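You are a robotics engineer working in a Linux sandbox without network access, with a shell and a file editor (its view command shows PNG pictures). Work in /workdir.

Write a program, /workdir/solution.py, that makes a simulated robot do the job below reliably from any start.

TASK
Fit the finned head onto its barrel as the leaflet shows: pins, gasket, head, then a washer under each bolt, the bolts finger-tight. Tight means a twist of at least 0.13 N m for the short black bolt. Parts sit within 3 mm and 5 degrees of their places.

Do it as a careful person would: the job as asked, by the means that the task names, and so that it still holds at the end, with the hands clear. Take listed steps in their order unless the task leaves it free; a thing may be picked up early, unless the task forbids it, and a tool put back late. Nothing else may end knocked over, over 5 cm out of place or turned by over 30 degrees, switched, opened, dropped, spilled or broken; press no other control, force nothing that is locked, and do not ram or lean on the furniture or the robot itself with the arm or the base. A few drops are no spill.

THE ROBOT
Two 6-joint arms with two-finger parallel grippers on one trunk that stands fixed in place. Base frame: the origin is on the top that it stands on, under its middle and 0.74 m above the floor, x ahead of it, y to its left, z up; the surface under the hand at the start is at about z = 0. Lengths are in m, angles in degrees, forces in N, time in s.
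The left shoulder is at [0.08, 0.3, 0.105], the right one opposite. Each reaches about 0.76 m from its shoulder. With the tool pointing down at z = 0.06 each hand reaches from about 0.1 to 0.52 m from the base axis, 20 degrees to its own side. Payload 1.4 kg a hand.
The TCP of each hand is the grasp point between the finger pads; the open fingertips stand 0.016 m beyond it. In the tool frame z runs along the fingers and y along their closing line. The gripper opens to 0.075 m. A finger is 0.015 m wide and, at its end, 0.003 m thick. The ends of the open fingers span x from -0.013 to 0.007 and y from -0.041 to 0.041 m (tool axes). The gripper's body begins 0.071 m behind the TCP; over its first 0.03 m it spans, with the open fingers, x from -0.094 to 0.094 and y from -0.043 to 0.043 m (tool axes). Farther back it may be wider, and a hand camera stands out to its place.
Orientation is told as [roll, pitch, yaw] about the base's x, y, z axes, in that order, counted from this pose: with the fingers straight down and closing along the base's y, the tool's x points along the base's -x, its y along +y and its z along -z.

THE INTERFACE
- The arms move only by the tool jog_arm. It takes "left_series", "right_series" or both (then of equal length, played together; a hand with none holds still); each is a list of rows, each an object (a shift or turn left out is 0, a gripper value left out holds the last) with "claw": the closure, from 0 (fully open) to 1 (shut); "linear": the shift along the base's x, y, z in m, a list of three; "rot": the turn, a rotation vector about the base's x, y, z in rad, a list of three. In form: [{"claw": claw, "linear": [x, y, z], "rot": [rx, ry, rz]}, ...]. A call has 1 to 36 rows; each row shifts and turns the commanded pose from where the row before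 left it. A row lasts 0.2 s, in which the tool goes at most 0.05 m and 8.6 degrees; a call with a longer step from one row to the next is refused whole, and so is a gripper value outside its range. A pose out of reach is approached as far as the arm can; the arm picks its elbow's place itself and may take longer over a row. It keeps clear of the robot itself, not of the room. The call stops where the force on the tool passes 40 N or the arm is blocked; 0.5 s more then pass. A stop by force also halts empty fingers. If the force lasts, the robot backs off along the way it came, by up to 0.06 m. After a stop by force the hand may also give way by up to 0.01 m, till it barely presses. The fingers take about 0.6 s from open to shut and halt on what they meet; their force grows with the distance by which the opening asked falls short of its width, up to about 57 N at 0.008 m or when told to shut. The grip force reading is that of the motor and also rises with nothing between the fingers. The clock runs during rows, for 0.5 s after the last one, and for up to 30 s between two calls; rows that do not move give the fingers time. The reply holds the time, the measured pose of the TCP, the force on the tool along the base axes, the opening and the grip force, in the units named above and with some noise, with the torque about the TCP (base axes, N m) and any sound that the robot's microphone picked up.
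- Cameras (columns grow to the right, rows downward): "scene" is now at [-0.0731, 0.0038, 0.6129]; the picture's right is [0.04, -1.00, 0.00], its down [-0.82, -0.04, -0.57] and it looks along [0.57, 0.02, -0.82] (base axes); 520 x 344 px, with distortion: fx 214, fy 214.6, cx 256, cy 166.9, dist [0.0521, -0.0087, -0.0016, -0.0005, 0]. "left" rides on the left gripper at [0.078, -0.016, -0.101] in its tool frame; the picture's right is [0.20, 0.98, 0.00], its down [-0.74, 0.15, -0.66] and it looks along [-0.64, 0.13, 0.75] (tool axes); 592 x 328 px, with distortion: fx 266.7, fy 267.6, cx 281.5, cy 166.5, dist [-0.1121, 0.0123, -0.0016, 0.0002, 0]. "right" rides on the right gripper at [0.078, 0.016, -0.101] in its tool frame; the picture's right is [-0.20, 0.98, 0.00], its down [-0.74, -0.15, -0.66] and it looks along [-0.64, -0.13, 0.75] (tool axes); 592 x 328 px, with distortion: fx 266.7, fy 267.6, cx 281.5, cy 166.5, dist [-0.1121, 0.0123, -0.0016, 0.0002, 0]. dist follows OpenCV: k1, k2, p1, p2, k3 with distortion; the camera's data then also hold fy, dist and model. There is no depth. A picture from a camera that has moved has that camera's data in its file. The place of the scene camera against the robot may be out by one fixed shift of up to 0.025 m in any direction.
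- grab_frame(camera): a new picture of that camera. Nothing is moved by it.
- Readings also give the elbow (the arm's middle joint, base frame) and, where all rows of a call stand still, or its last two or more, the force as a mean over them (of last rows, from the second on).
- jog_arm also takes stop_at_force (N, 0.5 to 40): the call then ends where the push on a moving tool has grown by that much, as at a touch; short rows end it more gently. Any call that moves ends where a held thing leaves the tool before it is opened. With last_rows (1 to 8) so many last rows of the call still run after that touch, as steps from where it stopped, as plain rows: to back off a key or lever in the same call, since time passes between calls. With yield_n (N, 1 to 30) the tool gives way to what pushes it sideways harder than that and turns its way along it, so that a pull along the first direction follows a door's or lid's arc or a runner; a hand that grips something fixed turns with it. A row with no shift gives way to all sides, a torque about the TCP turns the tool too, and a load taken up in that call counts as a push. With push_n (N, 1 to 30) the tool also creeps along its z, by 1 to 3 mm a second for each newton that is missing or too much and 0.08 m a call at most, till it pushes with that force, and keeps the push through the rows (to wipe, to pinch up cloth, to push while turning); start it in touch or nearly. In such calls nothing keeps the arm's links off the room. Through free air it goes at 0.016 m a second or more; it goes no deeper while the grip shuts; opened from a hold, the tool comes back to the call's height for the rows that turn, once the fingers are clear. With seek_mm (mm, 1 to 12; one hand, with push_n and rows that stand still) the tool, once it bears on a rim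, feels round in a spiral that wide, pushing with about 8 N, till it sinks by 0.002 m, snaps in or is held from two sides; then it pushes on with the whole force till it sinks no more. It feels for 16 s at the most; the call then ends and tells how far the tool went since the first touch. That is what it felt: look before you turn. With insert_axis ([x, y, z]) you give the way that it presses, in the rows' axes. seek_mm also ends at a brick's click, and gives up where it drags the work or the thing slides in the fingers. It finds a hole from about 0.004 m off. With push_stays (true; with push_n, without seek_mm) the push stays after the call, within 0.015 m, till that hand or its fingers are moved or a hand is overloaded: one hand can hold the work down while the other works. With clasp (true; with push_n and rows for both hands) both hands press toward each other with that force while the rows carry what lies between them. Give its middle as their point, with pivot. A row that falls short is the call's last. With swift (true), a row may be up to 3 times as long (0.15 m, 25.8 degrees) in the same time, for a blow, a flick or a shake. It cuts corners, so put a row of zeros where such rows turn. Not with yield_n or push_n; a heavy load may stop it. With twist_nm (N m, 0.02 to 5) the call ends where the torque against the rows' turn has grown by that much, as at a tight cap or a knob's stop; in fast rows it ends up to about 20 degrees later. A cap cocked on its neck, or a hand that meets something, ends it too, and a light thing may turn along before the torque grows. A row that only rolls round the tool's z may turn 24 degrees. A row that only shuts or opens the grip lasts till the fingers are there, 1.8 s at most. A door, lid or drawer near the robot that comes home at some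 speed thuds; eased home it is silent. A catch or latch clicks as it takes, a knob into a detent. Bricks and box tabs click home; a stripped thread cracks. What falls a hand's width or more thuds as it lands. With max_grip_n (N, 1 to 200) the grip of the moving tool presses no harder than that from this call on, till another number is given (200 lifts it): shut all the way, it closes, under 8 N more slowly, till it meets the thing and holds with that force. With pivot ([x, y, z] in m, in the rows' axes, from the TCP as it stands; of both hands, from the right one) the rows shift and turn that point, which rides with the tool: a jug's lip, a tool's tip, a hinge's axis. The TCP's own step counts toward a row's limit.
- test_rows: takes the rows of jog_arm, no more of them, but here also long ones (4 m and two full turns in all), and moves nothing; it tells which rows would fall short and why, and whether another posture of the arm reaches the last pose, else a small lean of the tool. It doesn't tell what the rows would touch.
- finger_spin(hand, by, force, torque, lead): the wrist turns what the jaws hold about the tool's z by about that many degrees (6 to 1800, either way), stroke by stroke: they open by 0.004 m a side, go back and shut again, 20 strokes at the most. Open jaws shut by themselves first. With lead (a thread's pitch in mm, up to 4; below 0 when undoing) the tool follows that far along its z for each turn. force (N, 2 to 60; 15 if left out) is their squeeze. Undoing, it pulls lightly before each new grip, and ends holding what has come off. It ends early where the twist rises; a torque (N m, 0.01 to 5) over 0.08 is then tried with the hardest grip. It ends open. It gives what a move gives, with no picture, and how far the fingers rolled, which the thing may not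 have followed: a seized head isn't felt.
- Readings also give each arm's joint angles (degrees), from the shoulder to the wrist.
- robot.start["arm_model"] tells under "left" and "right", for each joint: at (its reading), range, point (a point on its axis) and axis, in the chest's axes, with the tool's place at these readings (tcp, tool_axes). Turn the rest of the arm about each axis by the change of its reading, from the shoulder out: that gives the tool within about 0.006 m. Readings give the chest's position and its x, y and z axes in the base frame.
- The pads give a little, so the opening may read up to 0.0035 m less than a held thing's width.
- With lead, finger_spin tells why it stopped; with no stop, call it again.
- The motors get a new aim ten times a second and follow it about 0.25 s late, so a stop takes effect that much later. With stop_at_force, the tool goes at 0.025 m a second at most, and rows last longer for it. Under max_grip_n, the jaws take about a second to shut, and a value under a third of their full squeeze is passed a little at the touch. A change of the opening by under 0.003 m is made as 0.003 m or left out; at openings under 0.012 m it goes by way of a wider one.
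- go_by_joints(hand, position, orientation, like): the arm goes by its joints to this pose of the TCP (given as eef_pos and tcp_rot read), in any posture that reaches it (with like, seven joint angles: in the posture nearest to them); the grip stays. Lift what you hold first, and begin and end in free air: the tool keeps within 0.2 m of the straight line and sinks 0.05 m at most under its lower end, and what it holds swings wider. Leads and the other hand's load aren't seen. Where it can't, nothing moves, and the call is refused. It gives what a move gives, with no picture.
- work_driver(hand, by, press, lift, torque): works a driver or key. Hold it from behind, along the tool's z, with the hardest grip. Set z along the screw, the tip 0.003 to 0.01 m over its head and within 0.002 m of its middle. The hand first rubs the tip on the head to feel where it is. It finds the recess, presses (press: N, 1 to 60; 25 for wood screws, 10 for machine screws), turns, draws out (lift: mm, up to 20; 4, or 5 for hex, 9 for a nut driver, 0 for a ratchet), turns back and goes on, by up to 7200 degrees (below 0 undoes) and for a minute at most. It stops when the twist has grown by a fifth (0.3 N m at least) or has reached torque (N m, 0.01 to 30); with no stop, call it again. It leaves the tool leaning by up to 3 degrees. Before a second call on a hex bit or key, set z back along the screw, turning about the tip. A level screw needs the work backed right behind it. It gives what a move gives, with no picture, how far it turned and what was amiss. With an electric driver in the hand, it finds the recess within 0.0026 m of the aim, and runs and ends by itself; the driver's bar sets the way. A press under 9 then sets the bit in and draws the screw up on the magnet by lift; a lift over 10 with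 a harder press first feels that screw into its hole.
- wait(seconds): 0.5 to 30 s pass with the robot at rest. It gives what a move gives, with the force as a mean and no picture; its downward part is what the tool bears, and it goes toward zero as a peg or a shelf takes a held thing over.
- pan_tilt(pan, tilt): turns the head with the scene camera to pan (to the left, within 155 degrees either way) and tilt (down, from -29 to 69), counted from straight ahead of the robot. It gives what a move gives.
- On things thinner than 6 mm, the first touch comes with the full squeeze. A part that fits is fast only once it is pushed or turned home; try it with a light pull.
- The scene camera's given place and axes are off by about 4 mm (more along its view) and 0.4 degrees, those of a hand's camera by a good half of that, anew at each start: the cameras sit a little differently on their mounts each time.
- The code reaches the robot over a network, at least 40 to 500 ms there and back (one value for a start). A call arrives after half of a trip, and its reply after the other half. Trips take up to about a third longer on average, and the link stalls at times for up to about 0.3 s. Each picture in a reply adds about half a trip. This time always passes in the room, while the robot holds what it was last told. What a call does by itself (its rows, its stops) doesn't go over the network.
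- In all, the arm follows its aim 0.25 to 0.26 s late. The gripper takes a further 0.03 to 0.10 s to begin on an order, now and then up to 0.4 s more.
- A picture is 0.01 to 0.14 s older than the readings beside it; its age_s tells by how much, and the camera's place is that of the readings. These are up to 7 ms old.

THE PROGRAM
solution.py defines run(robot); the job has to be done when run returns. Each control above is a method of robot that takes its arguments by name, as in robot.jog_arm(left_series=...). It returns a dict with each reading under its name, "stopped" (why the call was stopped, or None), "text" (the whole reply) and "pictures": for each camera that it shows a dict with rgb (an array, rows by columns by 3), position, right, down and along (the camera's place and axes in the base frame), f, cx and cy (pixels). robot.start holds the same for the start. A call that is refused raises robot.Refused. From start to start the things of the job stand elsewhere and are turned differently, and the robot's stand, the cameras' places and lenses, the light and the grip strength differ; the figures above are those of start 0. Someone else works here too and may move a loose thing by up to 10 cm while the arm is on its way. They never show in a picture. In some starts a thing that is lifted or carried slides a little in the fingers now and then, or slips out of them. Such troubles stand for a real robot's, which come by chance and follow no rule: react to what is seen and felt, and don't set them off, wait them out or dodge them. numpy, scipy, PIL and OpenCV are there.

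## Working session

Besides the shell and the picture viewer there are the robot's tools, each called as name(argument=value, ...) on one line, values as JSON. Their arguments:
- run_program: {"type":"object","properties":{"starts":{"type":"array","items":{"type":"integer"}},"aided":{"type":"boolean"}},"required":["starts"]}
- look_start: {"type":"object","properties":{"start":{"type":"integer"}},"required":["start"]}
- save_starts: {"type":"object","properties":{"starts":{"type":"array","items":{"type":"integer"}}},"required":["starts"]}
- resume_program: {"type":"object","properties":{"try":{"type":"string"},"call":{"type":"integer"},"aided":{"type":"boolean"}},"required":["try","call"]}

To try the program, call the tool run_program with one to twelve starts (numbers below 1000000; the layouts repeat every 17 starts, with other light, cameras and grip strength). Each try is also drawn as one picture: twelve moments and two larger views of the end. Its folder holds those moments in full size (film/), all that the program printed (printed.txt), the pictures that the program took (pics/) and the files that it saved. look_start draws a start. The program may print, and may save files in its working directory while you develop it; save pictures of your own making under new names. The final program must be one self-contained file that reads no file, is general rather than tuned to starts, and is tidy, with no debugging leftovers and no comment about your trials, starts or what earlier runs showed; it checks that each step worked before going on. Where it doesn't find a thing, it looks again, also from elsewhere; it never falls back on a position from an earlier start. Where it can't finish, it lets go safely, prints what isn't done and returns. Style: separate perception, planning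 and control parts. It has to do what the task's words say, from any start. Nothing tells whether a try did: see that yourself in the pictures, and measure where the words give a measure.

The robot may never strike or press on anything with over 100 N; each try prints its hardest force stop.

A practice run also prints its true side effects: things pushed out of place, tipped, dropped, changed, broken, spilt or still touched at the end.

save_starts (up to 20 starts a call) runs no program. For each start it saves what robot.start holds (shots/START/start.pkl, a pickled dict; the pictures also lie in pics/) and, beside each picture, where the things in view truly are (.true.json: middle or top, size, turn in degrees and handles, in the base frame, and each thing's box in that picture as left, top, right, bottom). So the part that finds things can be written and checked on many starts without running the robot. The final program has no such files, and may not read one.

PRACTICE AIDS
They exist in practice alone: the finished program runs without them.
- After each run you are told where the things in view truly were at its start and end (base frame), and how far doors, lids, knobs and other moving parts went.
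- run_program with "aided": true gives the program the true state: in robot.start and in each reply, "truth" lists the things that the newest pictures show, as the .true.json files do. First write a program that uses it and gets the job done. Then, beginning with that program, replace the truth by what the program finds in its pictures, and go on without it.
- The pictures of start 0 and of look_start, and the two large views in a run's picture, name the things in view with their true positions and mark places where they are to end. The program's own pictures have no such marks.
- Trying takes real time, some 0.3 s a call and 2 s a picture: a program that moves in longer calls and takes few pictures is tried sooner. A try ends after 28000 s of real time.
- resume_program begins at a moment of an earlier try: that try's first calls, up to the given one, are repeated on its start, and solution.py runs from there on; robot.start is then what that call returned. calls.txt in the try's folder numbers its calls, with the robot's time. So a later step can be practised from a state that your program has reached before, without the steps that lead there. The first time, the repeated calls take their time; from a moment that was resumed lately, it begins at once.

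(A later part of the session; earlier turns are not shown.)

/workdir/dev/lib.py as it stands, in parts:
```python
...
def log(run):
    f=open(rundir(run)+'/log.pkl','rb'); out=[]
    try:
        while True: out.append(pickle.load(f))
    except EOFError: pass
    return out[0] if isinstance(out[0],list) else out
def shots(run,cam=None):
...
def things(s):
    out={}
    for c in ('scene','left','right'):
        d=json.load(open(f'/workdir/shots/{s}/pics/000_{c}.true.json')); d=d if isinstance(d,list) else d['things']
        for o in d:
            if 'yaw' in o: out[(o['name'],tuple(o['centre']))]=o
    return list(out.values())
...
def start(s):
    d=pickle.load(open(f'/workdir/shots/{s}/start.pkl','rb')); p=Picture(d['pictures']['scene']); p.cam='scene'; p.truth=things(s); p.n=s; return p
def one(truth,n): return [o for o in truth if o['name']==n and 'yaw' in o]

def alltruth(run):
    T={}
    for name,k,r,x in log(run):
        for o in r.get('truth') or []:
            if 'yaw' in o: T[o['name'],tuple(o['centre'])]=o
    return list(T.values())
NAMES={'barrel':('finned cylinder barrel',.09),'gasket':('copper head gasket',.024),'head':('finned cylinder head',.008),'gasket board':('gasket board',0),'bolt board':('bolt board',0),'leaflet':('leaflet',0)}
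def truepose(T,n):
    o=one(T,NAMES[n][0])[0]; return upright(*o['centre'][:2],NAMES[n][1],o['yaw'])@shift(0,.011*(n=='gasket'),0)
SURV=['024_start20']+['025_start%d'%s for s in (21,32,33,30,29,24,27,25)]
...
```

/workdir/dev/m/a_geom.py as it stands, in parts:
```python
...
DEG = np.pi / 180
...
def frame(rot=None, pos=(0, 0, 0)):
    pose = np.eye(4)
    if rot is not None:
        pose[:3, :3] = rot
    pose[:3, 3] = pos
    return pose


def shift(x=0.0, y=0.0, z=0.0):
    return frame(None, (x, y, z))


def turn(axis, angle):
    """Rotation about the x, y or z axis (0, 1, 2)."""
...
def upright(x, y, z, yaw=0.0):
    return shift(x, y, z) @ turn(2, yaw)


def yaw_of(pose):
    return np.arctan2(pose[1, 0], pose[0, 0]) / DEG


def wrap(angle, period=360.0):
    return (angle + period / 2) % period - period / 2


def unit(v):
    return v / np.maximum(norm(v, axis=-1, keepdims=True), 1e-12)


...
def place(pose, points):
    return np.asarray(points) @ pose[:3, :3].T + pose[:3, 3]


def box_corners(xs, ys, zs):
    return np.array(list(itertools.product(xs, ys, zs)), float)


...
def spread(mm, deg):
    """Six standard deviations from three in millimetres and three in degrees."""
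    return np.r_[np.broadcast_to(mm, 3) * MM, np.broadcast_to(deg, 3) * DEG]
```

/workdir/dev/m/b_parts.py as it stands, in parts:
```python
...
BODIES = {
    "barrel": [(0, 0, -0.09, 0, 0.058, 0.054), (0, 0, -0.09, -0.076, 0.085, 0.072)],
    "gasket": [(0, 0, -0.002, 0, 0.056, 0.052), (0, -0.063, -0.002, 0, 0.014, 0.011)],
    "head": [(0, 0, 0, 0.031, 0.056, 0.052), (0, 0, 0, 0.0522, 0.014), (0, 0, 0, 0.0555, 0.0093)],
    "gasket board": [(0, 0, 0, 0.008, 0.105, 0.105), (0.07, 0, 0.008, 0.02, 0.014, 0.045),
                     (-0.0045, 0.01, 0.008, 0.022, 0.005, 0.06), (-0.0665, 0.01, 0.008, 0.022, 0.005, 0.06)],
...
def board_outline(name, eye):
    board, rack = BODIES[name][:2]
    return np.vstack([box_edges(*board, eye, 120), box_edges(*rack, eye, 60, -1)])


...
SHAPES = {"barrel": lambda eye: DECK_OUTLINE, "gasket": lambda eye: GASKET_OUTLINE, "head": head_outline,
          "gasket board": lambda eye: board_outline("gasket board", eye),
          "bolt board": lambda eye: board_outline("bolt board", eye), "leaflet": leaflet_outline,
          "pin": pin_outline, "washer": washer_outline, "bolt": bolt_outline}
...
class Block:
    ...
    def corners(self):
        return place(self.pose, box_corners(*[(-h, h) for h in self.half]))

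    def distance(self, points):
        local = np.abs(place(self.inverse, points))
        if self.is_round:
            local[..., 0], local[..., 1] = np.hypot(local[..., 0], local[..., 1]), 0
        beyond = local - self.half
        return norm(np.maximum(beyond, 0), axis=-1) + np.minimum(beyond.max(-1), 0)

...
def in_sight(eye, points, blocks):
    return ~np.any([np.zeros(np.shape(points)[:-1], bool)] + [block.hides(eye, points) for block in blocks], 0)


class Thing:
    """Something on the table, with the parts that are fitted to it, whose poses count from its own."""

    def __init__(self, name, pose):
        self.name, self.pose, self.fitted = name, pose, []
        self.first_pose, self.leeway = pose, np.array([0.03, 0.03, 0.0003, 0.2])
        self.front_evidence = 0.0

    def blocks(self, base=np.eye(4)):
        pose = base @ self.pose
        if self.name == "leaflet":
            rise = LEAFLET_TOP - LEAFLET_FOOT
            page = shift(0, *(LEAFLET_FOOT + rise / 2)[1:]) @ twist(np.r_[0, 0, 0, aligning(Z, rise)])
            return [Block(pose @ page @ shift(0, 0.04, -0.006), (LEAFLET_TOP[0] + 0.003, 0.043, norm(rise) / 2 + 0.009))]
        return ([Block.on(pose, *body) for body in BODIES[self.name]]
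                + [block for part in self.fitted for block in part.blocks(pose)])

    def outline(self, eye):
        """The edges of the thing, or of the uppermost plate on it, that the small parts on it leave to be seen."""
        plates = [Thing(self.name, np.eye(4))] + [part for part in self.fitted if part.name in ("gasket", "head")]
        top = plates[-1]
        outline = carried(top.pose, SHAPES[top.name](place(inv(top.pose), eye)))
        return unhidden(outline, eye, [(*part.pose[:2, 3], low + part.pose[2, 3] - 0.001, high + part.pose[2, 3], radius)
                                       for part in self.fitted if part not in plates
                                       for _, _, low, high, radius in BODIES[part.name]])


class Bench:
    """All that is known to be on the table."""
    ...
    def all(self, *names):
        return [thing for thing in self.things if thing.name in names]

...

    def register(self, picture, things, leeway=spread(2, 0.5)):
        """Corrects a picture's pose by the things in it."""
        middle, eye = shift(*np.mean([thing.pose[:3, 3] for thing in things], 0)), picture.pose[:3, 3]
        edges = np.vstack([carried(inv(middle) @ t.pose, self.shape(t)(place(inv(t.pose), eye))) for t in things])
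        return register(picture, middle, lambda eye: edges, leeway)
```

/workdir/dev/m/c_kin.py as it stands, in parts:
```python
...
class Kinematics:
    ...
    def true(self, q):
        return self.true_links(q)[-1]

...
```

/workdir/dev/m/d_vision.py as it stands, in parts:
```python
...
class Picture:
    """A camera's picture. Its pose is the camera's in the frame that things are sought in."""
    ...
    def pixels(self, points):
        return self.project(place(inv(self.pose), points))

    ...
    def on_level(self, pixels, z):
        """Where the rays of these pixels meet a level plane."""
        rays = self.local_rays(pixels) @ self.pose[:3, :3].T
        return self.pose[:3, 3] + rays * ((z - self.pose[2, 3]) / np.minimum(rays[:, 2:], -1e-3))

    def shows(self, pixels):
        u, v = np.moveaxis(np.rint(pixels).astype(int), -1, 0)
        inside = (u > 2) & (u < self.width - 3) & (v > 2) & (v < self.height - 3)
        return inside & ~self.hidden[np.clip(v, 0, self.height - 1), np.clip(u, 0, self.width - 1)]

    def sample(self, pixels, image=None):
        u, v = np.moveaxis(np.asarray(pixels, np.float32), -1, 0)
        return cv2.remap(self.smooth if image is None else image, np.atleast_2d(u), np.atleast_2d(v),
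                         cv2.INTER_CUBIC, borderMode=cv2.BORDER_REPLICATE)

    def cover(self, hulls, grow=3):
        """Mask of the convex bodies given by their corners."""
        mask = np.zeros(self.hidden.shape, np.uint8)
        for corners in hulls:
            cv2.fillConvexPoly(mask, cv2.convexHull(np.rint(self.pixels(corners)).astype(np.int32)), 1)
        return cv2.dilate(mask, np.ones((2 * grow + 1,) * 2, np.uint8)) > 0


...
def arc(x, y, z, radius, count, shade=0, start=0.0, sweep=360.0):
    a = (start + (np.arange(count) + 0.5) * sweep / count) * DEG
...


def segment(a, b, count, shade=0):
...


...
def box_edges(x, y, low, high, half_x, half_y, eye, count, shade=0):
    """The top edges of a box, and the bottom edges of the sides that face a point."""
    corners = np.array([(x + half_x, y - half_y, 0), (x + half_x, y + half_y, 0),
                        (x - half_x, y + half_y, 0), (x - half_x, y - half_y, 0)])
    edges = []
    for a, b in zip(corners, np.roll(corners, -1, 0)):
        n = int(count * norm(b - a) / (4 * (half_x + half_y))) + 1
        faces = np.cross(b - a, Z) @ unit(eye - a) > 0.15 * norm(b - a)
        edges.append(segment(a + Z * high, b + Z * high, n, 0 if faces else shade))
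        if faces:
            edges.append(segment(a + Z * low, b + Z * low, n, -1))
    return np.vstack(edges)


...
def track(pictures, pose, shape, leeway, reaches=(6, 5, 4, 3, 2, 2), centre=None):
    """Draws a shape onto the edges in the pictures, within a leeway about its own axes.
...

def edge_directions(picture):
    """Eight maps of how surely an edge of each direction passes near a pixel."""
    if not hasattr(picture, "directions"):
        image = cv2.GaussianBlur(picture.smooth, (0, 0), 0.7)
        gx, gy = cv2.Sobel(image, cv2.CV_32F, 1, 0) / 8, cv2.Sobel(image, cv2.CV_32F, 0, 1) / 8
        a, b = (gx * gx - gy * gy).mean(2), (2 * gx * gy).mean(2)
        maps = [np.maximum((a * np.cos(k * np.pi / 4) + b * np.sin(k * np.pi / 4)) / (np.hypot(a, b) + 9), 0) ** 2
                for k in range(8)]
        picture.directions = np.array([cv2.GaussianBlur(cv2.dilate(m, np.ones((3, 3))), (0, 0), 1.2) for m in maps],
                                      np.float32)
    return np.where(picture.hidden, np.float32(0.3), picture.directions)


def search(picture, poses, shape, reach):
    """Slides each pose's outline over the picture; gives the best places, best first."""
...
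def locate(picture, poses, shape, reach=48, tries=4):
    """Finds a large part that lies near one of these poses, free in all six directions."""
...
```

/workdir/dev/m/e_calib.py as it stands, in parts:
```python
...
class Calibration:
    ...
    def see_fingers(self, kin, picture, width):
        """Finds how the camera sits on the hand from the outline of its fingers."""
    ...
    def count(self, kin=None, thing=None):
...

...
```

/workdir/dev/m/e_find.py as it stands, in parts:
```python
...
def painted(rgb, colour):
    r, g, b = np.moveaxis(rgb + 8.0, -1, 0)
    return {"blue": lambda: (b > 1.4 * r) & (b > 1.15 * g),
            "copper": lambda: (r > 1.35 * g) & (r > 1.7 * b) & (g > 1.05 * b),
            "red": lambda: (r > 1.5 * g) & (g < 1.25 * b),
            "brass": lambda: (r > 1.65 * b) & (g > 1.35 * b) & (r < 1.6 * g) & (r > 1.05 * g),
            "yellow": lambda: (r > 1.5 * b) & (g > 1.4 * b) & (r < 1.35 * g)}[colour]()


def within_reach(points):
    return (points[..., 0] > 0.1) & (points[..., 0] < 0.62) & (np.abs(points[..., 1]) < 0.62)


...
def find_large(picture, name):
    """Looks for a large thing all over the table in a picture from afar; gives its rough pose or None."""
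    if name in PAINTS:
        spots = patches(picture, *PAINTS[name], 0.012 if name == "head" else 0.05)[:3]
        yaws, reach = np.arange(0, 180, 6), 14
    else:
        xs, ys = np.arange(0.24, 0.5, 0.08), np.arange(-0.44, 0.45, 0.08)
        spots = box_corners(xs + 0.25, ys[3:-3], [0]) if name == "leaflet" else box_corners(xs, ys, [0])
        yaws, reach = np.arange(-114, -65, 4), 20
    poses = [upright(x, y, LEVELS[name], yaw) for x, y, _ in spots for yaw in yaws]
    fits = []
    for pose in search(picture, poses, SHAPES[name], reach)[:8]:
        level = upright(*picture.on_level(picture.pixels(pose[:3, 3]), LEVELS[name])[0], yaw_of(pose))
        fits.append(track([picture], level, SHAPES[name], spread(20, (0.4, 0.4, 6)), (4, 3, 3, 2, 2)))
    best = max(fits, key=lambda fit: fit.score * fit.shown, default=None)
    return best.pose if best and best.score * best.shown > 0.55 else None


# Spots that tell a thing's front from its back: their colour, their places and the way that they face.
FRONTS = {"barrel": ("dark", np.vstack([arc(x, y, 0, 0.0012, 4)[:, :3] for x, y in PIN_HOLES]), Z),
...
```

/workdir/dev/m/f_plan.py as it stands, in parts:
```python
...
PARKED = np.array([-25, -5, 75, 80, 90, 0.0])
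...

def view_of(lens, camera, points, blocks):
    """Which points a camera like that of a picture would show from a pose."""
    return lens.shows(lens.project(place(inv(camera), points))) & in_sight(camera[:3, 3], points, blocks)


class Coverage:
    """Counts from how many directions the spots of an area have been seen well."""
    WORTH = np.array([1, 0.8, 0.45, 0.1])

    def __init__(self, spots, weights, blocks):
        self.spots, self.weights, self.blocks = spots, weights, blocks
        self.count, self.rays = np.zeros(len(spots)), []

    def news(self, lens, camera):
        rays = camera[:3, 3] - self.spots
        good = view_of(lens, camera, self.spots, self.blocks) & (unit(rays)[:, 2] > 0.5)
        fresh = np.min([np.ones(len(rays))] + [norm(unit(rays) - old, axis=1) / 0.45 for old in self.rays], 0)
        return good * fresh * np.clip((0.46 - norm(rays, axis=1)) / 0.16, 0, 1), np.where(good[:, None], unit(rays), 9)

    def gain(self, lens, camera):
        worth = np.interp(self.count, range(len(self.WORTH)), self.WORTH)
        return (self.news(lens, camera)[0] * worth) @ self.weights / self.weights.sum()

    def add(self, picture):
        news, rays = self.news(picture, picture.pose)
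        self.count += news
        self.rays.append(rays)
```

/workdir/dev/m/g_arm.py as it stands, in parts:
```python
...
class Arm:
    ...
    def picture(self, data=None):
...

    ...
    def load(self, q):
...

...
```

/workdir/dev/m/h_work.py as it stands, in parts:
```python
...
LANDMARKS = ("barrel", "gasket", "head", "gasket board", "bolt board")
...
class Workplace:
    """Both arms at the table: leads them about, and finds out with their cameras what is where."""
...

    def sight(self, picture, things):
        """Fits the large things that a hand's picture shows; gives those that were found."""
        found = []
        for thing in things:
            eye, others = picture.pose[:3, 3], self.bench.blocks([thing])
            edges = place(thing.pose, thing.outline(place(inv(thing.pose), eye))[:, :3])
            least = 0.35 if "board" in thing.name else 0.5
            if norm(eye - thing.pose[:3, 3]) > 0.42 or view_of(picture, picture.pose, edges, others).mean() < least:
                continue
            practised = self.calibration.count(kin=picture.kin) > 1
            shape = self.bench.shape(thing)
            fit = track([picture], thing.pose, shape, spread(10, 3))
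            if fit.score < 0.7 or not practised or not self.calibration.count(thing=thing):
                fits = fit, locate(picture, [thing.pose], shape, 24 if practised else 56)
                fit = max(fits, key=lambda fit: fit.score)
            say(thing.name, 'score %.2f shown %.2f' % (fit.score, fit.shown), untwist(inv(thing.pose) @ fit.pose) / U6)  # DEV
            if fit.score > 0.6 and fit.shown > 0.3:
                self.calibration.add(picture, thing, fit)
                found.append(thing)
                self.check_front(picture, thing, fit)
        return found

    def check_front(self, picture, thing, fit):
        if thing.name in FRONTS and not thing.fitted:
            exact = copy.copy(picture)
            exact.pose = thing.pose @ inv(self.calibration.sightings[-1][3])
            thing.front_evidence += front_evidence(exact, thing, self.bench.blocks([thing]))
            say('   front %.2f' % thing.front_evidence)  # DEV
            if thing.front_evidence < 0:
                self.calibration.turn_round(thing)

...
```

View /workdir/v/a.png

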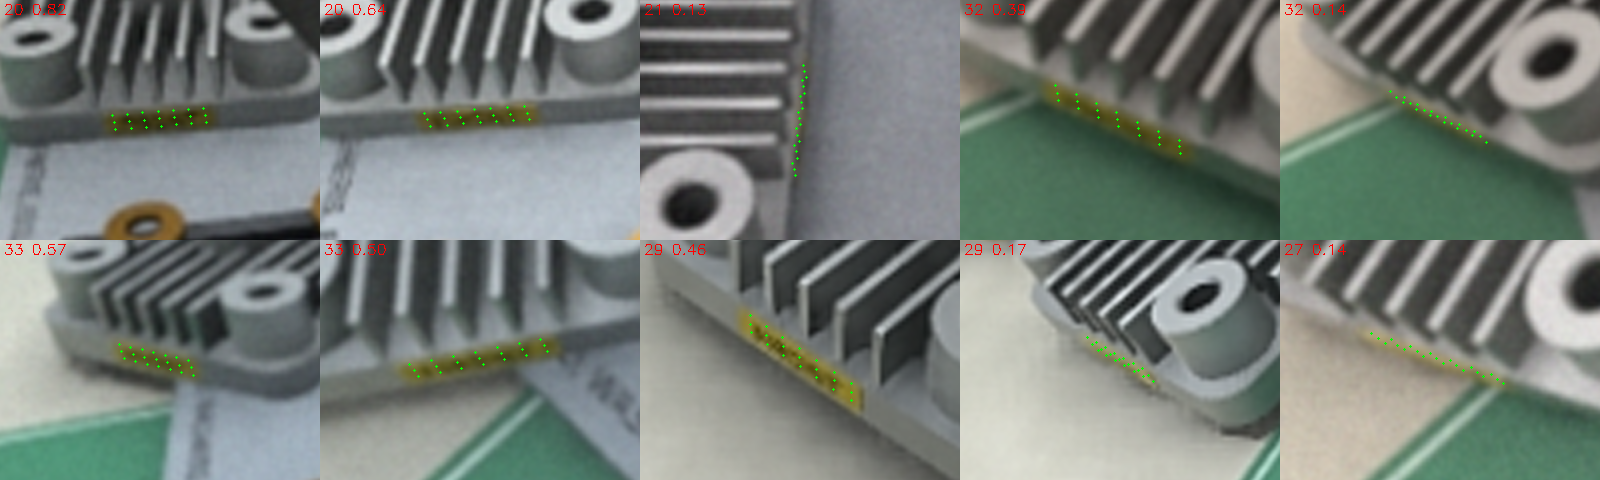

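```bash
cd /workdir/dev; python3 - <<'E'
s=open('m/b_parts.py').read()
s=s.replace("(0.07, 0, 0.008, 0.02, 0.014, 0.045)","(0.07, -0.0025, 0.008, 0.0182, 0.014, 0.045)")
s=s.replace("return np.vstack([box_edges(*board, eye, 120), box_edges(*rack, eye, 60, -1)])","return np.vstack([box_edges(*board, eye, 120), box_edges(*rack, eye, 70, -1)])")
open('m/b_parts.py','w').write(s)
s=open('m/d_vision.py').read()
s=s.replace("edges.append(segment(a + Z * low, b + Z * low, n, -1))","edges.append(segment(a + Z * (low + 0.0008), b + Z * (low + 0.0008), n, -1))")
s=s.replace('''def register(''','''def locate_level(picture, poses, shape, reach, leeway, tries=4):
    """Finds a large part that lies level, at the height of these poses and near one of them."""
    fits = []
    for pose in search(picture, poses, shape, reach)[:tries]:
        level = upright(*picture.on_level(picture.pixels(pose[:3, 3]), poses[0][2, 3])[0], yaw_of(pose))
        fits.append(track([picture], level, shape, leeway, (4, 3, 3, 2, 2)))
    return max(fits, key=lambda fit: fit.score * min(fit.shown, 0.8))


def register(''')
open('m/d_vision.py','w').write(s)
s=open('m/e_find.py').read()
a=s.index('    fits = []\n    for pose in search'); b=s.index('# Spots that tell')
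s=s[:a]+'''    fit = poses and locate_level(picture, poses, SHAPES[name], reach, spread(20, (0.4, 0.4, 6)), 8)
    return fit.pose if fit and fit.score * fit.shown > 0.55 else None


# What marks a thing's front: the mix of log colours that is high on the mark, by how much,
# spots on the mark, plain spots beside it, and the way that they face.
FRONTS = {"barrel": ((-0.33, -0.33, -0.33), 0.6, box_corners((-0.044, -0.042, 0.042, 0.044), (-0.007, -0.009), [0]),
                     box_corners((-0.033, 0.033), (-0.016, -0.008, 0), [0]), Z),
          "gasket": ((1, 0, -1), 0.6, box_corners((-0.008, 0, 0.008), (-0.06, -0.066), [0]),
                     box_corners((-0.046, -0.04, 0.04, 0.046), (-0.062, -0.068), [0]), Z),
          "head": ((0.5, 0.5, -1), 0.36, box_corners(np.linspace(-0.015, 0.015, 7), [-0.052], (0.005, 0.009)),
                   box_corners((-0.034, -0.027, 0.027, 0.034), [-0.052], (0.005, 0.009)), -Y)}


def front_view(lens, camera, pose, name, blocks):
    """How well a camera would see the mark of a thing's front at a pose, from 0 to 1."""
    _, _, mark, plain, facing = FRONTS[name]
    shares = [view_of(lens, camera, place(pose, spots), blocks).mean() for spots in (mark, plain)]
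    square = unit(camera[:3, 3] - place(pose, mark.mean(0))) @ pose[:3, :3] @ facing
    return np.clip((square - 0.2) / 0.25, 0, 1) * np.clip(2 * shares[0] - 0.8, 0, 1) * (shares[1] > 0.4)


def front_evidence(picture, thing, blocks):
    """Above zero where a picture shows the thing's front to be where it is taken to be, else below."""
    mix, contrast, *spots, _ = FRONTS[thing.name]
    evidence = 0.0
    for sign, pose in ((1, thing.pose), (-1, thing.pose @ turn(2, 180))):
        view = front_view(picture, picture.pose, pose, thing.name, blocks)
        if view > 0:
            shown = [p[view_of(picture, picture.pose, p, blocks)] for p in (place(pose, s) for s in spots)]
            mark, plain = (np.median(np.log(picture.sample(picture.pixels(p))[0].clip(0) + 8) @ mix) for p in shown)
            evidence += sign * view * np.clip((mark - plain) / contrast * 2.5 - 1.25, -1, 1)
    return evidence
'''
a=s.index('    r, g, b = np.moveaxis'); b=s.index('def within_reach')
s=s[:a]+'''    r, g, b = np.moveaxis(rgb + 8.0, -1, 0)
    if colour == "blue":
        return (b > 1.4 * r) & (b > 1.15 * g)
    if colour == "copper":
        return (r > 1.35 * g) & (r > 1.7 * b) & (g > 1.05 * b)
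    if colour == "red":
        return (r > 1.5 * g) & (g < 1.25 * b)
    return (r > 1.5 * b) & (g > 1.35 * b) & (r < 1.65 * g) & (r > 0.98 * g)


'''+s[b:]
open('m/e_find.py','w').write(s)
s=open('m/f_plan.py').read()
a=s.index('def view_of'); b=s.index('class Coverage'); vo=s[a:b]; s=s[:a]+s[b:]; open('m/f_plan.py','w').write(s)
s=open('m/b_parts.py').read().replace('class Thing:',vo+'class Thing:'); open('m/b_parts.py','w').write(s)
s=open('m/h_work.py').read()
a=s.index('            practised = self.cal'); b=s.index("            say(thing.name, 'score")
s=s[:a]+'''            fit = self.fit_large(picture, thing)
'''+s[b:]
s=s.replace('''    def sight(self, picture, things):''','''    def fit_large(self, picture, thing):
        shape = self.bench.shape(thing)
        if self.calibration.count(kin=picture.kin) < 2:
            return locate(picture, [thing.pose], shape, 56)
        fit = track([picture], thing.pose, shape, spread(3, 0.7), (5, 4, 3, 2, 2))
        if fit.score > 0.75 and self.calibration.count(thing=thing):
            return fit
        poses = [thing.pose @ turn(2, yaw) for yaw in (-4, -2, 0, 2, 4)]
        anew = locate_level(picture, poses, shape, 28, spread((10, 10, 3), (0.7, 0.7, 3)))
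        return anew if anew.score > fit.score + 0.05 else fit

    def sight(self, picture, things):''')
s=s.replace('''            exact = copy.copy(picture)
            exact.pose = thing.pose @ inv(self.calibration.sightings[-1][3])
''','''            exact = copy.copy(picture)
            exact.pose = thing.pose @ inv(self.calibration.sightings[-1][3])
''')
open('m/h_work.py','w').write(s)
E
cat >> lib.py <<'E'
VERB=[0]
def say(*a):
    if VERB[0]: print(*a)
def replay(run):
    L=log(run); R=type('R',(),{'start':L[0][2]}); w=Workplace(R); pics={'left':[],'right':[]}; A={a.side:a for a in w.arms}
    for a in w.arms: w.calibration.see_fingers(a.kin,a.picture(R.start['pictures'][a.side]),a.width)
    for p in shots(run):
        if p.cam=='scene': w.scene=p; continue
        a=A[p.cam]; p.kin=a.kin; p.pose=a.kin.true(p.q)@a.kin.mount; a.lens=p; a.reading=PARKED.copy(); a.play=np.zeros(6); a.width=p.w
        if p.n<=12:
            if p.w>.07: w.calibration.see_fingers(a.kin,p,p.w)
            continue
        if not w.bench.things: w.bench.things=[Thing(n,P) for n,P,_ in p.x['things']]
        k=len(pics[p.cam]); b=w.bench['barrel']; w.sight(p,[b])
        for t in w.bench.things:
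            if not w.calibration.count(thing=t): t.pose=shift(*(b.pose-b.first_pose)[:3,3])@t.first_pose
        if k: w.sight(p,w.bench.all(*LANDMARKS[1:]))
        pics[p.cam].append(p)
    for p in pics['left']+pics['right']: p.pose=p.kin.true(p.q)@p.kin.mount
    return w,pics,alltruth(run)
E
cat > l8.py <<'E'
exec(open('lib.py').read())
for run in SURV:
    w,pics,T=replay(run); b=w.bench; W=truepose(T,'barrel')@inv(b['barrel'].pose)
    print(run[-2:],' | '.join('%s %.1f'%(((W@b[n].pose-truepose(T,n))[:3,3]*1e3).round(1),wrap(yaw_of(W@b[n].pose)-yaw_of(truepose(T,n)))) for n in list(NAMES)[1:5]),[round(float(b[n].front_evidence),1) for n in FRONTS],len(w.calibration.landmarks))
    e=[]
    for p in pics['left']+pics['right']:
        P=p.pose; c=p.on_level([[300,150]],0)[0]; ok=b.register(p,b.all(*LANDMARKS)); e.append('%.1f%s'%(norm(place(p.pose@inv(P),c)-c)*1e3,'' if ok else '!'))
    print('     reg',' '.join(e))
E
python3 l8.py
```

```text
20 [ 1.   0.7 -0.2] -0.4 | [-1.   0.1 -0.5] -0.2 | [ 0.7  1.  -0.6] -0.3 | [-1.  -0.2 -0.6] -0.4 [11.5, 7.9, 3.2] 5
     reg 1.4 0.4 2.4 1.4 0.4 0.6 0.3 2.4 0.7 1.0 1.2 1.7 0.2 0.7 0.6 0.3 0.7 0.2
21 [-0.9  1.2  0.4] 0.6 | [0.2 0.2 0.2] 0.1 | [-1.   0.8 -0. ] 0.6 | [0.6 0.4 0.1] 0.3 [13.0, 7.4, 0.9] 5
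     reg 1.5 0.9 1.3 0.3 0.5 0.2 0.5 1.2 1.4 0.6 0.9 1.8 0.4 0.9 0.6 0.4 0.4 0.4
32 [-1.9  0.3  0.3] 0.7 | [ 1.3 -1.2 -0.1] 0.7 | [-1.9 -0.2 -0.3] 0.7 | [ 1.8 -0.9 -0.2] 0.4 [14.1, 5.5, 0.7] 5
     reg 1.4 1.5 0.5 0.5 0.8 1.5 0.3 0.3 0.9 0.8 0.5 0.6 0.4 0.4 0.5 0.4 0.1 0.4
33 [-0.6  1.   0.3] 0.1 | [ 0.5  0.1 -0. ] 0.1 | [-0.7  1.2 -0.2] 0.3 | [ 1.2  1.  -0.1] 0.5 [11.1, 6.0, 1.5] 5
     reg 0.9 0.6 0.8 0.7 0.7 1.2 1.0 1.4 0.8 2.4 0.8 1.2 0.9 0.3 0.3 0.7 0.2 3.5
30 [-1.2  1.8  0.2] 0.1 | [ 0.4 -0.6 -0.1] 0.6 | [-1.2  0.9 -0.2] 0.1 | [ 1.3 -0.  -0.1] 0.1 [12.3, 6.8, 1.3] 5
     reg 0.6 0.8 0.6 0.2 0.5 0.8 1.4 1.4 0.2 1.1 1.0 0.7 0.3 0.6 0.4 0.4 0.6 0.6
29 [1.9 0.4 0.2] -0.3 | [-1.6  0.3  0. ] -0.4 | [ 1.9  0.6 -0.2] -0.3 | [-1.9  0.  -0.2] -0.5 [12.8, 4.0, 1.0] 5
     reg 0.5 0.7 0.5 1.0 0.7 0.5 0.9 2.9 2.0 0.9 1.7 1.4 0.4 0.3 0.4 0.3 0.3 0.4
24 [ 0.3 -0.4  0.3] -0.0 | [-0.8 -0.8 -0.1] 0.3 | [ 0.3 -0.5 -0.3] -0.1 | [-0.6 -1.3 -0. ] 0.0 [14.3, 6.0, 0.0] 5
     reg 1.4 0.9 0.9 0.7 0.6 1.4 0.5 0.7 0.2 1.1 1.0 1.5 0.4 0.8 2.4 0.7 0.7 0.5
27 [0.1 2.1 0. ] 0.4 | [ 0.6 -0.3  0. ] -179.8 | [ 0.5  1.5 -0.2] 0.3 | [ 1.   0.3 -0.2] -0.2 [15.6, 7.0, 0.0] 5
     reg 0.7 0.3 3.5 0.9 0.2 0.3 0.3 0.6 0.7 1.6 0.6 1.3 0.6 0.6 0.5 0.4 0.4 0.3
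25 [-0.5  1.1  0.2] -0.2 | [ 0.2  0.1 -0. ] -0.0 | [-0.8  1.5 -0.3] -0.2 | [ 0.6  0.3 -0.3] 0.0 [13.2, 4.0, 2.2] 5
     reg 0.3 2.2 0.7 0.9 0.3 1.9 0.4 0.6 1.6 0.9 0.6 1.1 0.3 0.3 0.4 0.5 0.2 0.9
```

```bash
cd /workdir/dev; cat > m/e_small.py <<'E'


# ---------------------------------------------------------------- perception: finding the small parts

def ring(z, radius, count):
    return arc(0, 0, z, radius, count)[:, :3]


def column(low, high, count, y=0.0):
    return np.linspace((0, y, low), (0, y, high), count)


# Points inside a part, and points just beside it, in its own frame. A part that lies has its x down.
CORES = {"pin": column(0.003, 0.021, 4), "washer": ring(0.003, 0.0083, 8),
         "bolt": np.vstack([column(0.004, 0.054, 8), column(0.048, 0.054, 2, 0.0055), column(0.048, 0.054, 2, -0.0055)])}
HALOS = {"pin": np.vstack([column(0.002, 0.022, 2, y) for y in (-0.011, 0.011)] + [column(-0.009, 0.033, 2)]),
         "washer": np.vstack([ring(0.003, 0.016, 6), ring(0.004, 0.001, 2)]),
         "bolt": np.vstack([column(0.004, 0.036, 4, y) for y in (-0.0085, 0.0085)] + [column(-0.006, 0.064, 2)])}
# Along a part that lies: places, the radius at each, and where its weight acts.
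KEELS = {"pin": (np.linspace(0.003, 0.021, 4), np.full(4, 0.005), 0.012),
         "bolt": (np.r_[np.linspace(0.002, 0.041, 8), 0.0457, 0.055], np.r_[np.full(8, 0.0047), 0.0103, 0.0083], 0.036)}
RACK_HOLES = {"pin": ("gasket board", [(0.07, -0.025), (0.07, 0.02)]),
              "bolt": ("bolt board", [(x, 0.075) for x in (-0.075, -0.025, 0.025, 0.075)])}


def cue(picture, name):
    """How much each pixel looks like a part: steel shows by its shading, brass by its colour, black by itself."""
    rgb = picture.smooth + 8
    r, g, b = np.moveaxis(rgb, -1, 0)
    if name == "washer":
        return np.clip((np.log(r / b) - 0.33) / 0.25, 0, 1) * np.clip((g / r - 0.52) / 0.1, 0, 1)
    light = np.log(rgb.max(2))
    if name == "bolt":
        return np.clip((np.percentile(light[~picture.hidden], 65) - light - 0.3) / 0.4, 0, 1) * (g < 1.2 * r)
    light = cv2.GaussianBlur(light, (0, 0), 0.8)
    slope = np.hypot(cv2.Sobel(light, cv2.CV_32F, 1, 0), cv2.Sobel(light, cv2.CV_32F, 0, 1)) / 8
    return np.clip((cv2.GaussianBlur(np.minimum(slope, 0.035), (0, 0), 1.8) - 0.006) / 0.014, 0, 1)


def heights(blocks, points):
    """The height of the top of whatever is at these places."""
    tops = np.zeros(points.shape[:-1])
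    for block in blocks:
        inside = (np.abs(place(block.inverse, points * (1, 1, 0) + block.pose[2, 3] * Z))[..., :2] < block.half[:2]).all(-1)
        tops = np.maximum(tops, inside * (block.pose[2, 3] + block.half[2]))
    return tops


def standing(blocks, spots):
    poses = np.tile(np.eye(4), (len(spots), 1, 1))
    poses[:, :2, 3], poses[:, 2, 3] = spots[:, :2], heights(blocks, spots)
    return poses


def lying(name, blocks, spots, yaws):
    """Poses in which a rod rests with its weight over these spots and its axis along these yaws."""
    places, radii, middle = KEELS[name]
    ways = np.c_[np.cos(yaws * DEG), np.sin(yaws * DEG), 0 * yaws]
    floor = heights(blocks, spots[:, None] + ways[:, None] * (places - middle)[:, None]) + radii
    pitches = np.arange(-24, 24.1, 1.5) * DEG
    rests = (floor[:, None] - np.sin(pitches)[:, None] * (places - middle)).max(2)
    pitch = pitches[rests.argmin(1)][:, None]
    axes, across = ways * np.cos(pitch) + Z * np.sin(pitch), np.cross(Z, ways)
    poses = np.tile(np.eye(4), (len(spots), 1, 1))
    poses[:, :3] = np.stack([np.cross(across, axes), across, axes,
                             np.c_[spots[:, :2], rests.min(1)] - axes * middle], -1)
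    return poses


def lies(pose):
    return abs(pose[2, 2]) < 0.7


def middle_of(name, pose):
    return place(pose, Z * BODIES[name][-1][3] / 2)


def leeway_of(pose, level=6.0, height=1.0):
    return spread((height, level, level), (8, 2 * height, 0.01)) if lies(pose) else spread((level, level, height), (1, 1, 0.01))


class PartFinder:
    """Finds small parts of one kind in several pictures at once."""

    def __init__(self, name, pictures, bench):
        self.name, self.pictures, self.bench = name, pictures, bench
        self.ground = [block for thing in bench.all(*LANDMARKS) for block in thing.blocks()]
        self.solids = [block for block in bench.blocks() if block.corners()[:, 2].max() > (0.021 if name == "washer" else 0.0085)]
        self.cues = []
        for picture in pictures:
            unknown = picture.hidden | picture.cover([block.corners() for block in self.solids], 1)
            self.cues.append(np.where(unknown, np.nan, cue(picture, name)).astype(np.float32))

    def read(self, points):
        """The cue at points in each picture; not a number where a picture doesn't tell."""
        values = []
        for picture, cues in zip(self.pictures, self.cues):
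            u, v = np.moveaxis(np.rint(picture.pixels(points)).astype(int), -1, 0)
            inside = (u >= 0) & (u < picture.width) & (v >= 0) & (v < picture.height)
            near = norm(points - picture.pose[:3, 3], axis=-1) < 0.45
            values.append(np.where(inside & near, cues[v * inside, u * inside], np.nan))
        return np.array(values)

    def mean(self, points, doubt):
        values = self.read(points)
        return np.nansum(values, 0) / (np.isfinite(values).sum(0) + doubt)

    def merit(self, poses):
        core, halo = (np.einsum("nij,mj->nmi", poses[:, :3, :3], p) + poses[:, None, :3, 3]
                      for p in (CORES[self.name], HALOS[self.name]))
        if self.name == "pin":
            halo = halo[:, :4]
        return self.mean(core, 0.4).mean(1) - 0.7 * self.mean(halo, 0.4).mean(1)

    def guesses(self, middle, radius):
        steps = np.arange(-radius, radius, 0.003)
        spots = box_corners(middle[0] + steps, middle[1] + steps, [0])
        spots = spots[within_reach(spots)]
        spots[:, 2] = heights(self.ground, spots) + (0.003 if self.name == "washer" else 0.007)
        cues = np.max([self.mean(spots + Z * up, 0.4) for up in (0, 0.007)], 0)
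        spots = spots[np.argsort(-cues)[:min(1200, (cues > 0.5).sum())]]
        poses = [np.zeros((0, 4, 4))]
        if self.name == "washer":
            rims = (spots[:, None] + ring(0, 0.0083, 6)).reshape(-1, 3)
            poses.append(standing(self.ground, np.unique(np.rint(rims * (500, 500, 0)), axis=0) / 500))
        elif len(spots):
            yaws = np.arange(0, 360, 10.0) if self.name == "bolt" else np.arange(0, 180, 20.0)
            poses.append(lying(self.name, self.ground, np.repeat(spots, len(yaws), 0), np.tile(yaws, len(spots))))
            if self.name == "pin":
                poses.append(standing(self.ground, spots))
        return np.concatenate(poses)

    def shape(self, pose):
        blocks = [block for block in self.solids if block.distance(pose[:3, 3]) < 0.2]

        def outline(eye):
            edges = SHAPES[self.name](eye)
            shown = in_sight(place(pose, eye), place(pose, edges[:, :3]), blocks)
            return edges[shown] if shown.any() else edges[:1]
        return outline

    def fit(self, pose):
        point = middle_of(self.name, pose)
        pictures = [p for p in self.pictures if norm(point - p.pose[:3, 3]) < 0.4 and p.shows(p.pixels(point))]
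        return track(pictures or self.pictures, pose, self.shape(pose), leeway_of(pose, 4), (4, 3, 2, 2))

    def find(self, middle, radius):
        poses = self.guesses(middle, radius)
        merits, found = self.merit(poses), []
        middles = poses[:, :3, 3] + poses[:, :3, 2] * BODIES[self.name][-1][3] / 2
        for _ in range(10):
            if not len(merits) or merits.max() < 0.15:
                break
            best = merits.argmax()
            fit = self.fit(poses[best])
            found.append((merits[best], self.merit(fit.pose[None])[0], fit))
            merits[norm((middles - middles[best])[:, :2], axis=1) < 0.015] = -1
        return found
E
sed -i 's/e_find /e_find e_small /' order.txt
cat > prep.py <<'E'
exec(open('lib.py').read())
out={}
for run in (sys.argv[1:] or SURV):
    w,pics,T=replay(run); b=w.bench
    for p in pics['left']+pics['right']: b.register(p,b.all(*LANDMARKS)); p.__dict__.pop('directions',None)
    o=np.array([[*b[n].pose[:2,3],*truepose(T,n)[:2,3]] for n in LANDMARKS]); a,t=o[:,:2]@(1,1j),o[:,2:]@(1,1j)
    r=np.angle(((t-t.mean())*(a-a.mean()).conj()).sum()); d=t.mean()-a.mean()*np.exp(1j*r); W=upright(d.real,d.imag,0,r/DEG)
    for p in pics['left']+pics['right']: p.pose=W@p.pose; del p.smooth,p.kin
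    for t in b.things: t.pose=W@t.pose
    b['leaflet'].pose=truepose(things(int(run.split('start')[1])%17),'leaflet')
    pickle.dump(([(t.name,t.pose) for t in b.things],[vars(p) for p in pics['left']+pics['right']],T),open('/workdir/dev/sv_%s.pkl'%run.split('start')[1],'wb'))
E
cat >> lib.py <<'E'
def loadsv(s):
    th,ps,T=pickle.load(open('/workdir/dev/sv_%s.pkl'%s,'rb')); b=Bench(); b.things=[Thing(*t) for t in th]; P=[]
    for d in ps: p=Picture.__new__(Picture); p.__dict__.update(d); p.smooth=cv2.GaussianBlur(p.rgb.astype(np.float32),(0,0),0.7); P.append(p)
    return b,P,T
TN={'pin':'locating pin','washer':'thick washer','bolt':'short black bolt'}
SV=[20,21,32,33,30,29,24,27,25]
E
python3 prep.py; cat > l9.py <<'E'
exec(open('lib.py').read())
name=sys.argv[1]
for s in SV:
    b,P,T=loadsv(s); t0=time.time(); board=b['gasket board' if name=='pin' else 'bolt board']
    P=[p for p in P if (p.cam=='left')==(name=='pin')]
    F=PartFinder(name,P,b); R=F.find(board.pose[:3,3],.26); C=np.array([o['centre'] for o in one(T,TN[name]) if name!='bolt' or o['tilt']>30]); out=[]
    for m0,m1,f in R:
        d=norm(C-middle_of(name,f.pose),axis=1); out.append('%.2f/%.2f/%.2f%s%s'%(m0,m1,f.score,'L' if lies(f.pose) else 'S',' <%.1f>'%(d.min()*1e3) if d.min()<.012 else ''))
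    print(s,len(C),'%.1fs'%(time.time()-t0),'  '.join(out))
E
for n in washer bolt pin; do python3 l9.py $n; done
```

```text
20 4 0.3s 0.94/0.94/0.87S <0.6>  0.89/0.89/0.86S <0.8>  0.78/0.77/0.88S <0.5>  0.78/0.78/0.88S <0.6>  0.25/0.10/0.46S  0.22/0.22/0.28S  0.22/0.20/0.31S  0.17/0.12/0.27S  0.16/0.14/0.23S  0.16/0.14/0.34S
21 4 0.3s 0.94/0.90/0.87S <0.3>  0.93/0.92/0.89S <0.3>  0.93/0.93/0.91S <0.3>  0.92/0.90/0.92S <0.3>  0.34/0.29/0.33S  0.32/0.37/0.31S  0.31/0.34/0.32S  0.23/0.19/0.33S  0.19/0.19/0.22S  0.18/0.10/0.21S
32 4 0.3s 0.91/0.91/0.84S <0.7>  0.82/0.81/0.85S <0.7>  0.81/0.81/0.87S <0.6>  0.70/0.68/0.88S <0.7>  0.25/0.26/0.35S  0.22/0.20/0.26S  0.20/0.25/0.20S  0.18/0.14/0.30S  0.18/0.16/0.23S  0.17/0.15/0.28S
33 4 0.3s 0.93/0.93/0.85S <1.1>  0.93/0.93/0.86S <0.6>  0.93/0.93/0.91S <1.2>  0.93/0.93/0.86S <0.7>  0.23/0.20/0.35S  0.19/0.19/0.31S  0.18/0.18/0.33S  0.17/0.10/0.30S  0.16/0.10/0.40S  0.15/0.14/0.27S
30 4 0.2s 0.86/0.86/0.92S <0.9>  0.79/0.78/0.92S <0.8>  0.78/0.78/0.89S <0.8>  0.74/0.74/0.89S <0.9>  0.29/0.26/0.41S  0.26/0.27/0.50S  0.22/0.24/0.29S  0.21/0.22/0.31S  0.20/0.13/0.43S  0.20/0.18/0.30S
29 4 0.3s 0.94/0.93/0.89S <0.4>  0.93/0.93/0.89S <0.4>  0.92/0.92/0.89S <0.3>  0.91/0.90/0.93S <0.4>  0.28/0.32/0.45S  0.26/0.19/0.46S  0.21/0.20/0.23S  0.19/0.13/0.25S  0.19/0.10/0.33S  0.19/0.21/0.30S
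24 4 0.2s 0.92/0.92/0.83S <1.0>  0.91/0.91/0.85S <0.8>  0.87/0.87/0.84S <1.0>  0.71/0.70/0.86S <0.8>  0.18/0.21/0.30S  0.17/0.13/0.34S  0.17/0.20/0.26S  0.16/0.16/0.24S  0.16/0.06/0.37S  0.16/0.15/0.28S
27 4 0.3s 0.92/0.92/0.89S <1.1>  0.91/0.91/0.84S <1.1>  0.89/0.88/0.87S <1.5>  0.85/0.84/0.91S <1.2>  0.24/0.27/0.31S  0.23/0.17/0.33S  0.22/0.18/0.35S  0.21/0.17/0.27S  0.21/0.18/0.28S  0.19/0.20/0.28S
25 4 0.3s 0.93/0.93/0.85S <0.5>  0.91/0.91/0.87S <0.6>  0.91/0.91/0.84S <0.6>  0.80/0.78/0.86S <0.5>  0.20/0.19/0.27S  0.19/0.02/0.24S  0.18/0.15/0.21S  0.17/0.16/0.19S  0.16/0.15/0.17S  0.16/0.18/0.22S
20 4 1.2s 0.67/0.68/0.74L <0.9>  0.65/0.61/0.79L <0.6>  0.63/0.62/0.29L <8.7>  0.60/0.59/0.56L <8.9>  0.59/0.53/0.26L  0.57/0.52/0.27L  0.56/0.49/0.32L  0.56/0.47/0.24L <8.3>  0.54/0.44/0.24L  0.53/0.49/0.34L
21 3 1.0s 0.73/0.71/0.80L <1.2>  0.64/0.62/0.40L  0.63/0.46/0.46L <5.6>  0.62/0.60/0.38L  0.59/0.58/0.32L  0.59/0.60/0.33L  0.57/0.56/0.36L  0.56/0.57/0.34L  0.56/0.49/0.39L  0.55/0.50/0.46L
32 3 1.2s 0.62/0.60/0.45L <10.9>  0.59/0.57/0.75L <1.7>  0.59/0.59/0.28L  0.58/0.57/0.81L <0.7>  0.54/0.54/0.26L  0.54/0.44/0.15L  0.54/0.51/0.31L  0.52/0.51/0.28L  0.51/0.50/0.26L  0.51/0.55/0.78L <1.0>
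33 2 0.8s 0.76/0.75/0.77L <0.8>  0.67/0.65/0.79L <0.7>  0.60/0.58/0.22L  0.58/0.55/0.26L  0.57/0.54/0.26L  0.55/0.34/0.41L  0.55/0.58/0.48L <11.5>  0.55/0.58/0.33L  0.53/0.53/0.27L  0.52/0.50/0.28L
30 4 1.0s 0.71/0.57/0.67L <0.5>  0.68/0.61/0.42L <5.0>  0.65/0.60/0.81L <0.9>  0.64/0.60/0.59L <7.6>  0.63/0.53/0.29L  0.60/0.61/0.42L  0.58/0.56/0.46L  0.58/0.60/0.37L  0.54/0.48/0.49L  0.53/0.51/0.28L
29 4 1.0s 0.74/0.67/0.80L <1.0>  0.67/0.66/0.83L <0.6>  0.67/0.57/0.56L <3.2>  0.64/0.64/0.88L <1.6>  0.57/0.53/0.53L  0.56/0.50/0.32L  0.55/0.54/0.28L  0.54/0.54/0.25L  0.54/0.54/0.39L  0.54/0.49/0.40L
24 3 0.7s 0.77/0.72/0.64L <4.7>  0.71/0.72/0.79L <1.5>  0.68/0.66/0.86L <0.5>  0.57/0.57/0.26L  0.54/0.49/0.28L  0.52/0.46/0.35L  0.51/0.46/0.23L  0.51/0.54/0.22L <11.8>  0.51/0.51/0.23L  0.50/0.51/0.26L
27 3 0.8s 0.79/0.80/0.79L <1.4>  0.76/0.71/0.83L <0.7>  0.65/0.67/0.78L <1.1>  0.59/0.58/0.22L  0.58/0.56/0.53L <11.9>  0.54/0.56/0.45L  0.53/0.47/0.42L  0.52/0.51/0.24L  0.52/0.50/0.28L  0.51/0.50/0.26L
25 2 0.8s 0.71/0.67/0.90L <1.5>  0.64/0.64/0.83L <1.1>  0.64/0.65/0.32L  0.56/0.49/0.34L  0.55/0.49/0.38L  0.53/0.54/0.25L  0.53/0.56/0.25L  0.52/0.45/0.24L  0.51/0.51/0.26L  0.50/0.52/0.23L
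20 2 0.5s 0.93/0.91/0.16L  0.92/0.92/0.19L  0.91/0.91/0.19L  0.90/0.89/0.20L  0.90/0.76/0.20L  0.90/0.82/0.20L  0.89/0.87/0.19L  0.89/0.71/0.23L  0.89/0.85/0.18L  0.89/0.74/0.13L
21 2 0.5s 0.87/0.79/0.19L  0.86/0.84/0.22L  0.85/0.85/0.24L  0.85/0.68/0.26L  0.85/0.85/0.26S  0.84/0.85/0.15L  0.84/0.74/0.20L  0.84/0.84/0.49L  0.83/0.81/0.42L  0.83/0.82/0.20L
32 2 0.4s 0.88/0.86/0.32L  0.88/0.89/0.36S  0.87/0.86/0.39L  0.86/0.84/0.36L  0.86/0.82/0.49L  0.85/0.86/0.32L  0.84/0.80/0.29L  0.83/0.68/0.37S  0.83/0.82/0.29L  0.83/0.81/0.32L
33 2 0.5s 0.92/0.86/0.19L  0.92/0.89/0.15L  0.91/0.92/0.20L  0.90/0.84/0.23L  0.89/0.83/0.14L  0.89/0.87/0.20L  0.88/0.55/0.17L  0.88/0.78/0.22L  0.88/0.75/0.31S  0.88/0.83/0.21L
30 2 0.5s 0.89/0.76/0.34S  0.88/0.88/0.29L  0.88/0.69/0.23L  0.88/0.86/0.15L  0.88/0.86/0.23L  0.88/0.89/0.20L  0.87/0.86/0.18L  0.86/0.57/0.23L  0.86/0.78/0.16L  0.86/0.79/0.35L
29 2 0.5s 0.86/0.85/0.30L  0.83/0.85/0.32S  0.83/-0.09/0.23L  0.81/0.67/0.26L  0.81/0.79/0.42L  0.81/0.81/0.29L  0.81/0.78/0.23L  0.80/0.34/0.24L  0.79/0.78/0.23L  0.79/0.77/0.29L
24 2 0.5s 0.90/0.69/0.19L  0.90/0.89/0.16L  0.90/0.80/0.19L  0.89/0.89/0.28S  0.88/0.76/0.18L  0.87/0.87/0.19L  0.87/0.67/0.17L  0.87/0.86/0.24L  0.87/0.87/0.14L  0.86/0.69/0.22L
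27 2 0.5s 0.93/0.52/0.25L  0.92/0.48/0.17L  0.92/0.64/0.23L  0.91/0.87/0.08L  0.91/0.91/0.18L  0.91/0.76/0.22L  0.91/0.81/0.13L  0.90/0.73/0.26L  0.90/0.64/0.22L  0.89/0.68/0.27L
25 2 0.5s 0.91/0.53/0.27L  0.91/0.91/0.20L  0.91/0.91/0.16L  0.90/0.88/0.16L  0.89/0.77/0.12L  0.89/0.88/0.23L  0.88/0.88/0.21L  0.88/0.82/0.18L  0.87/0.87/0.20L  0.87/0.80/0.08L
```

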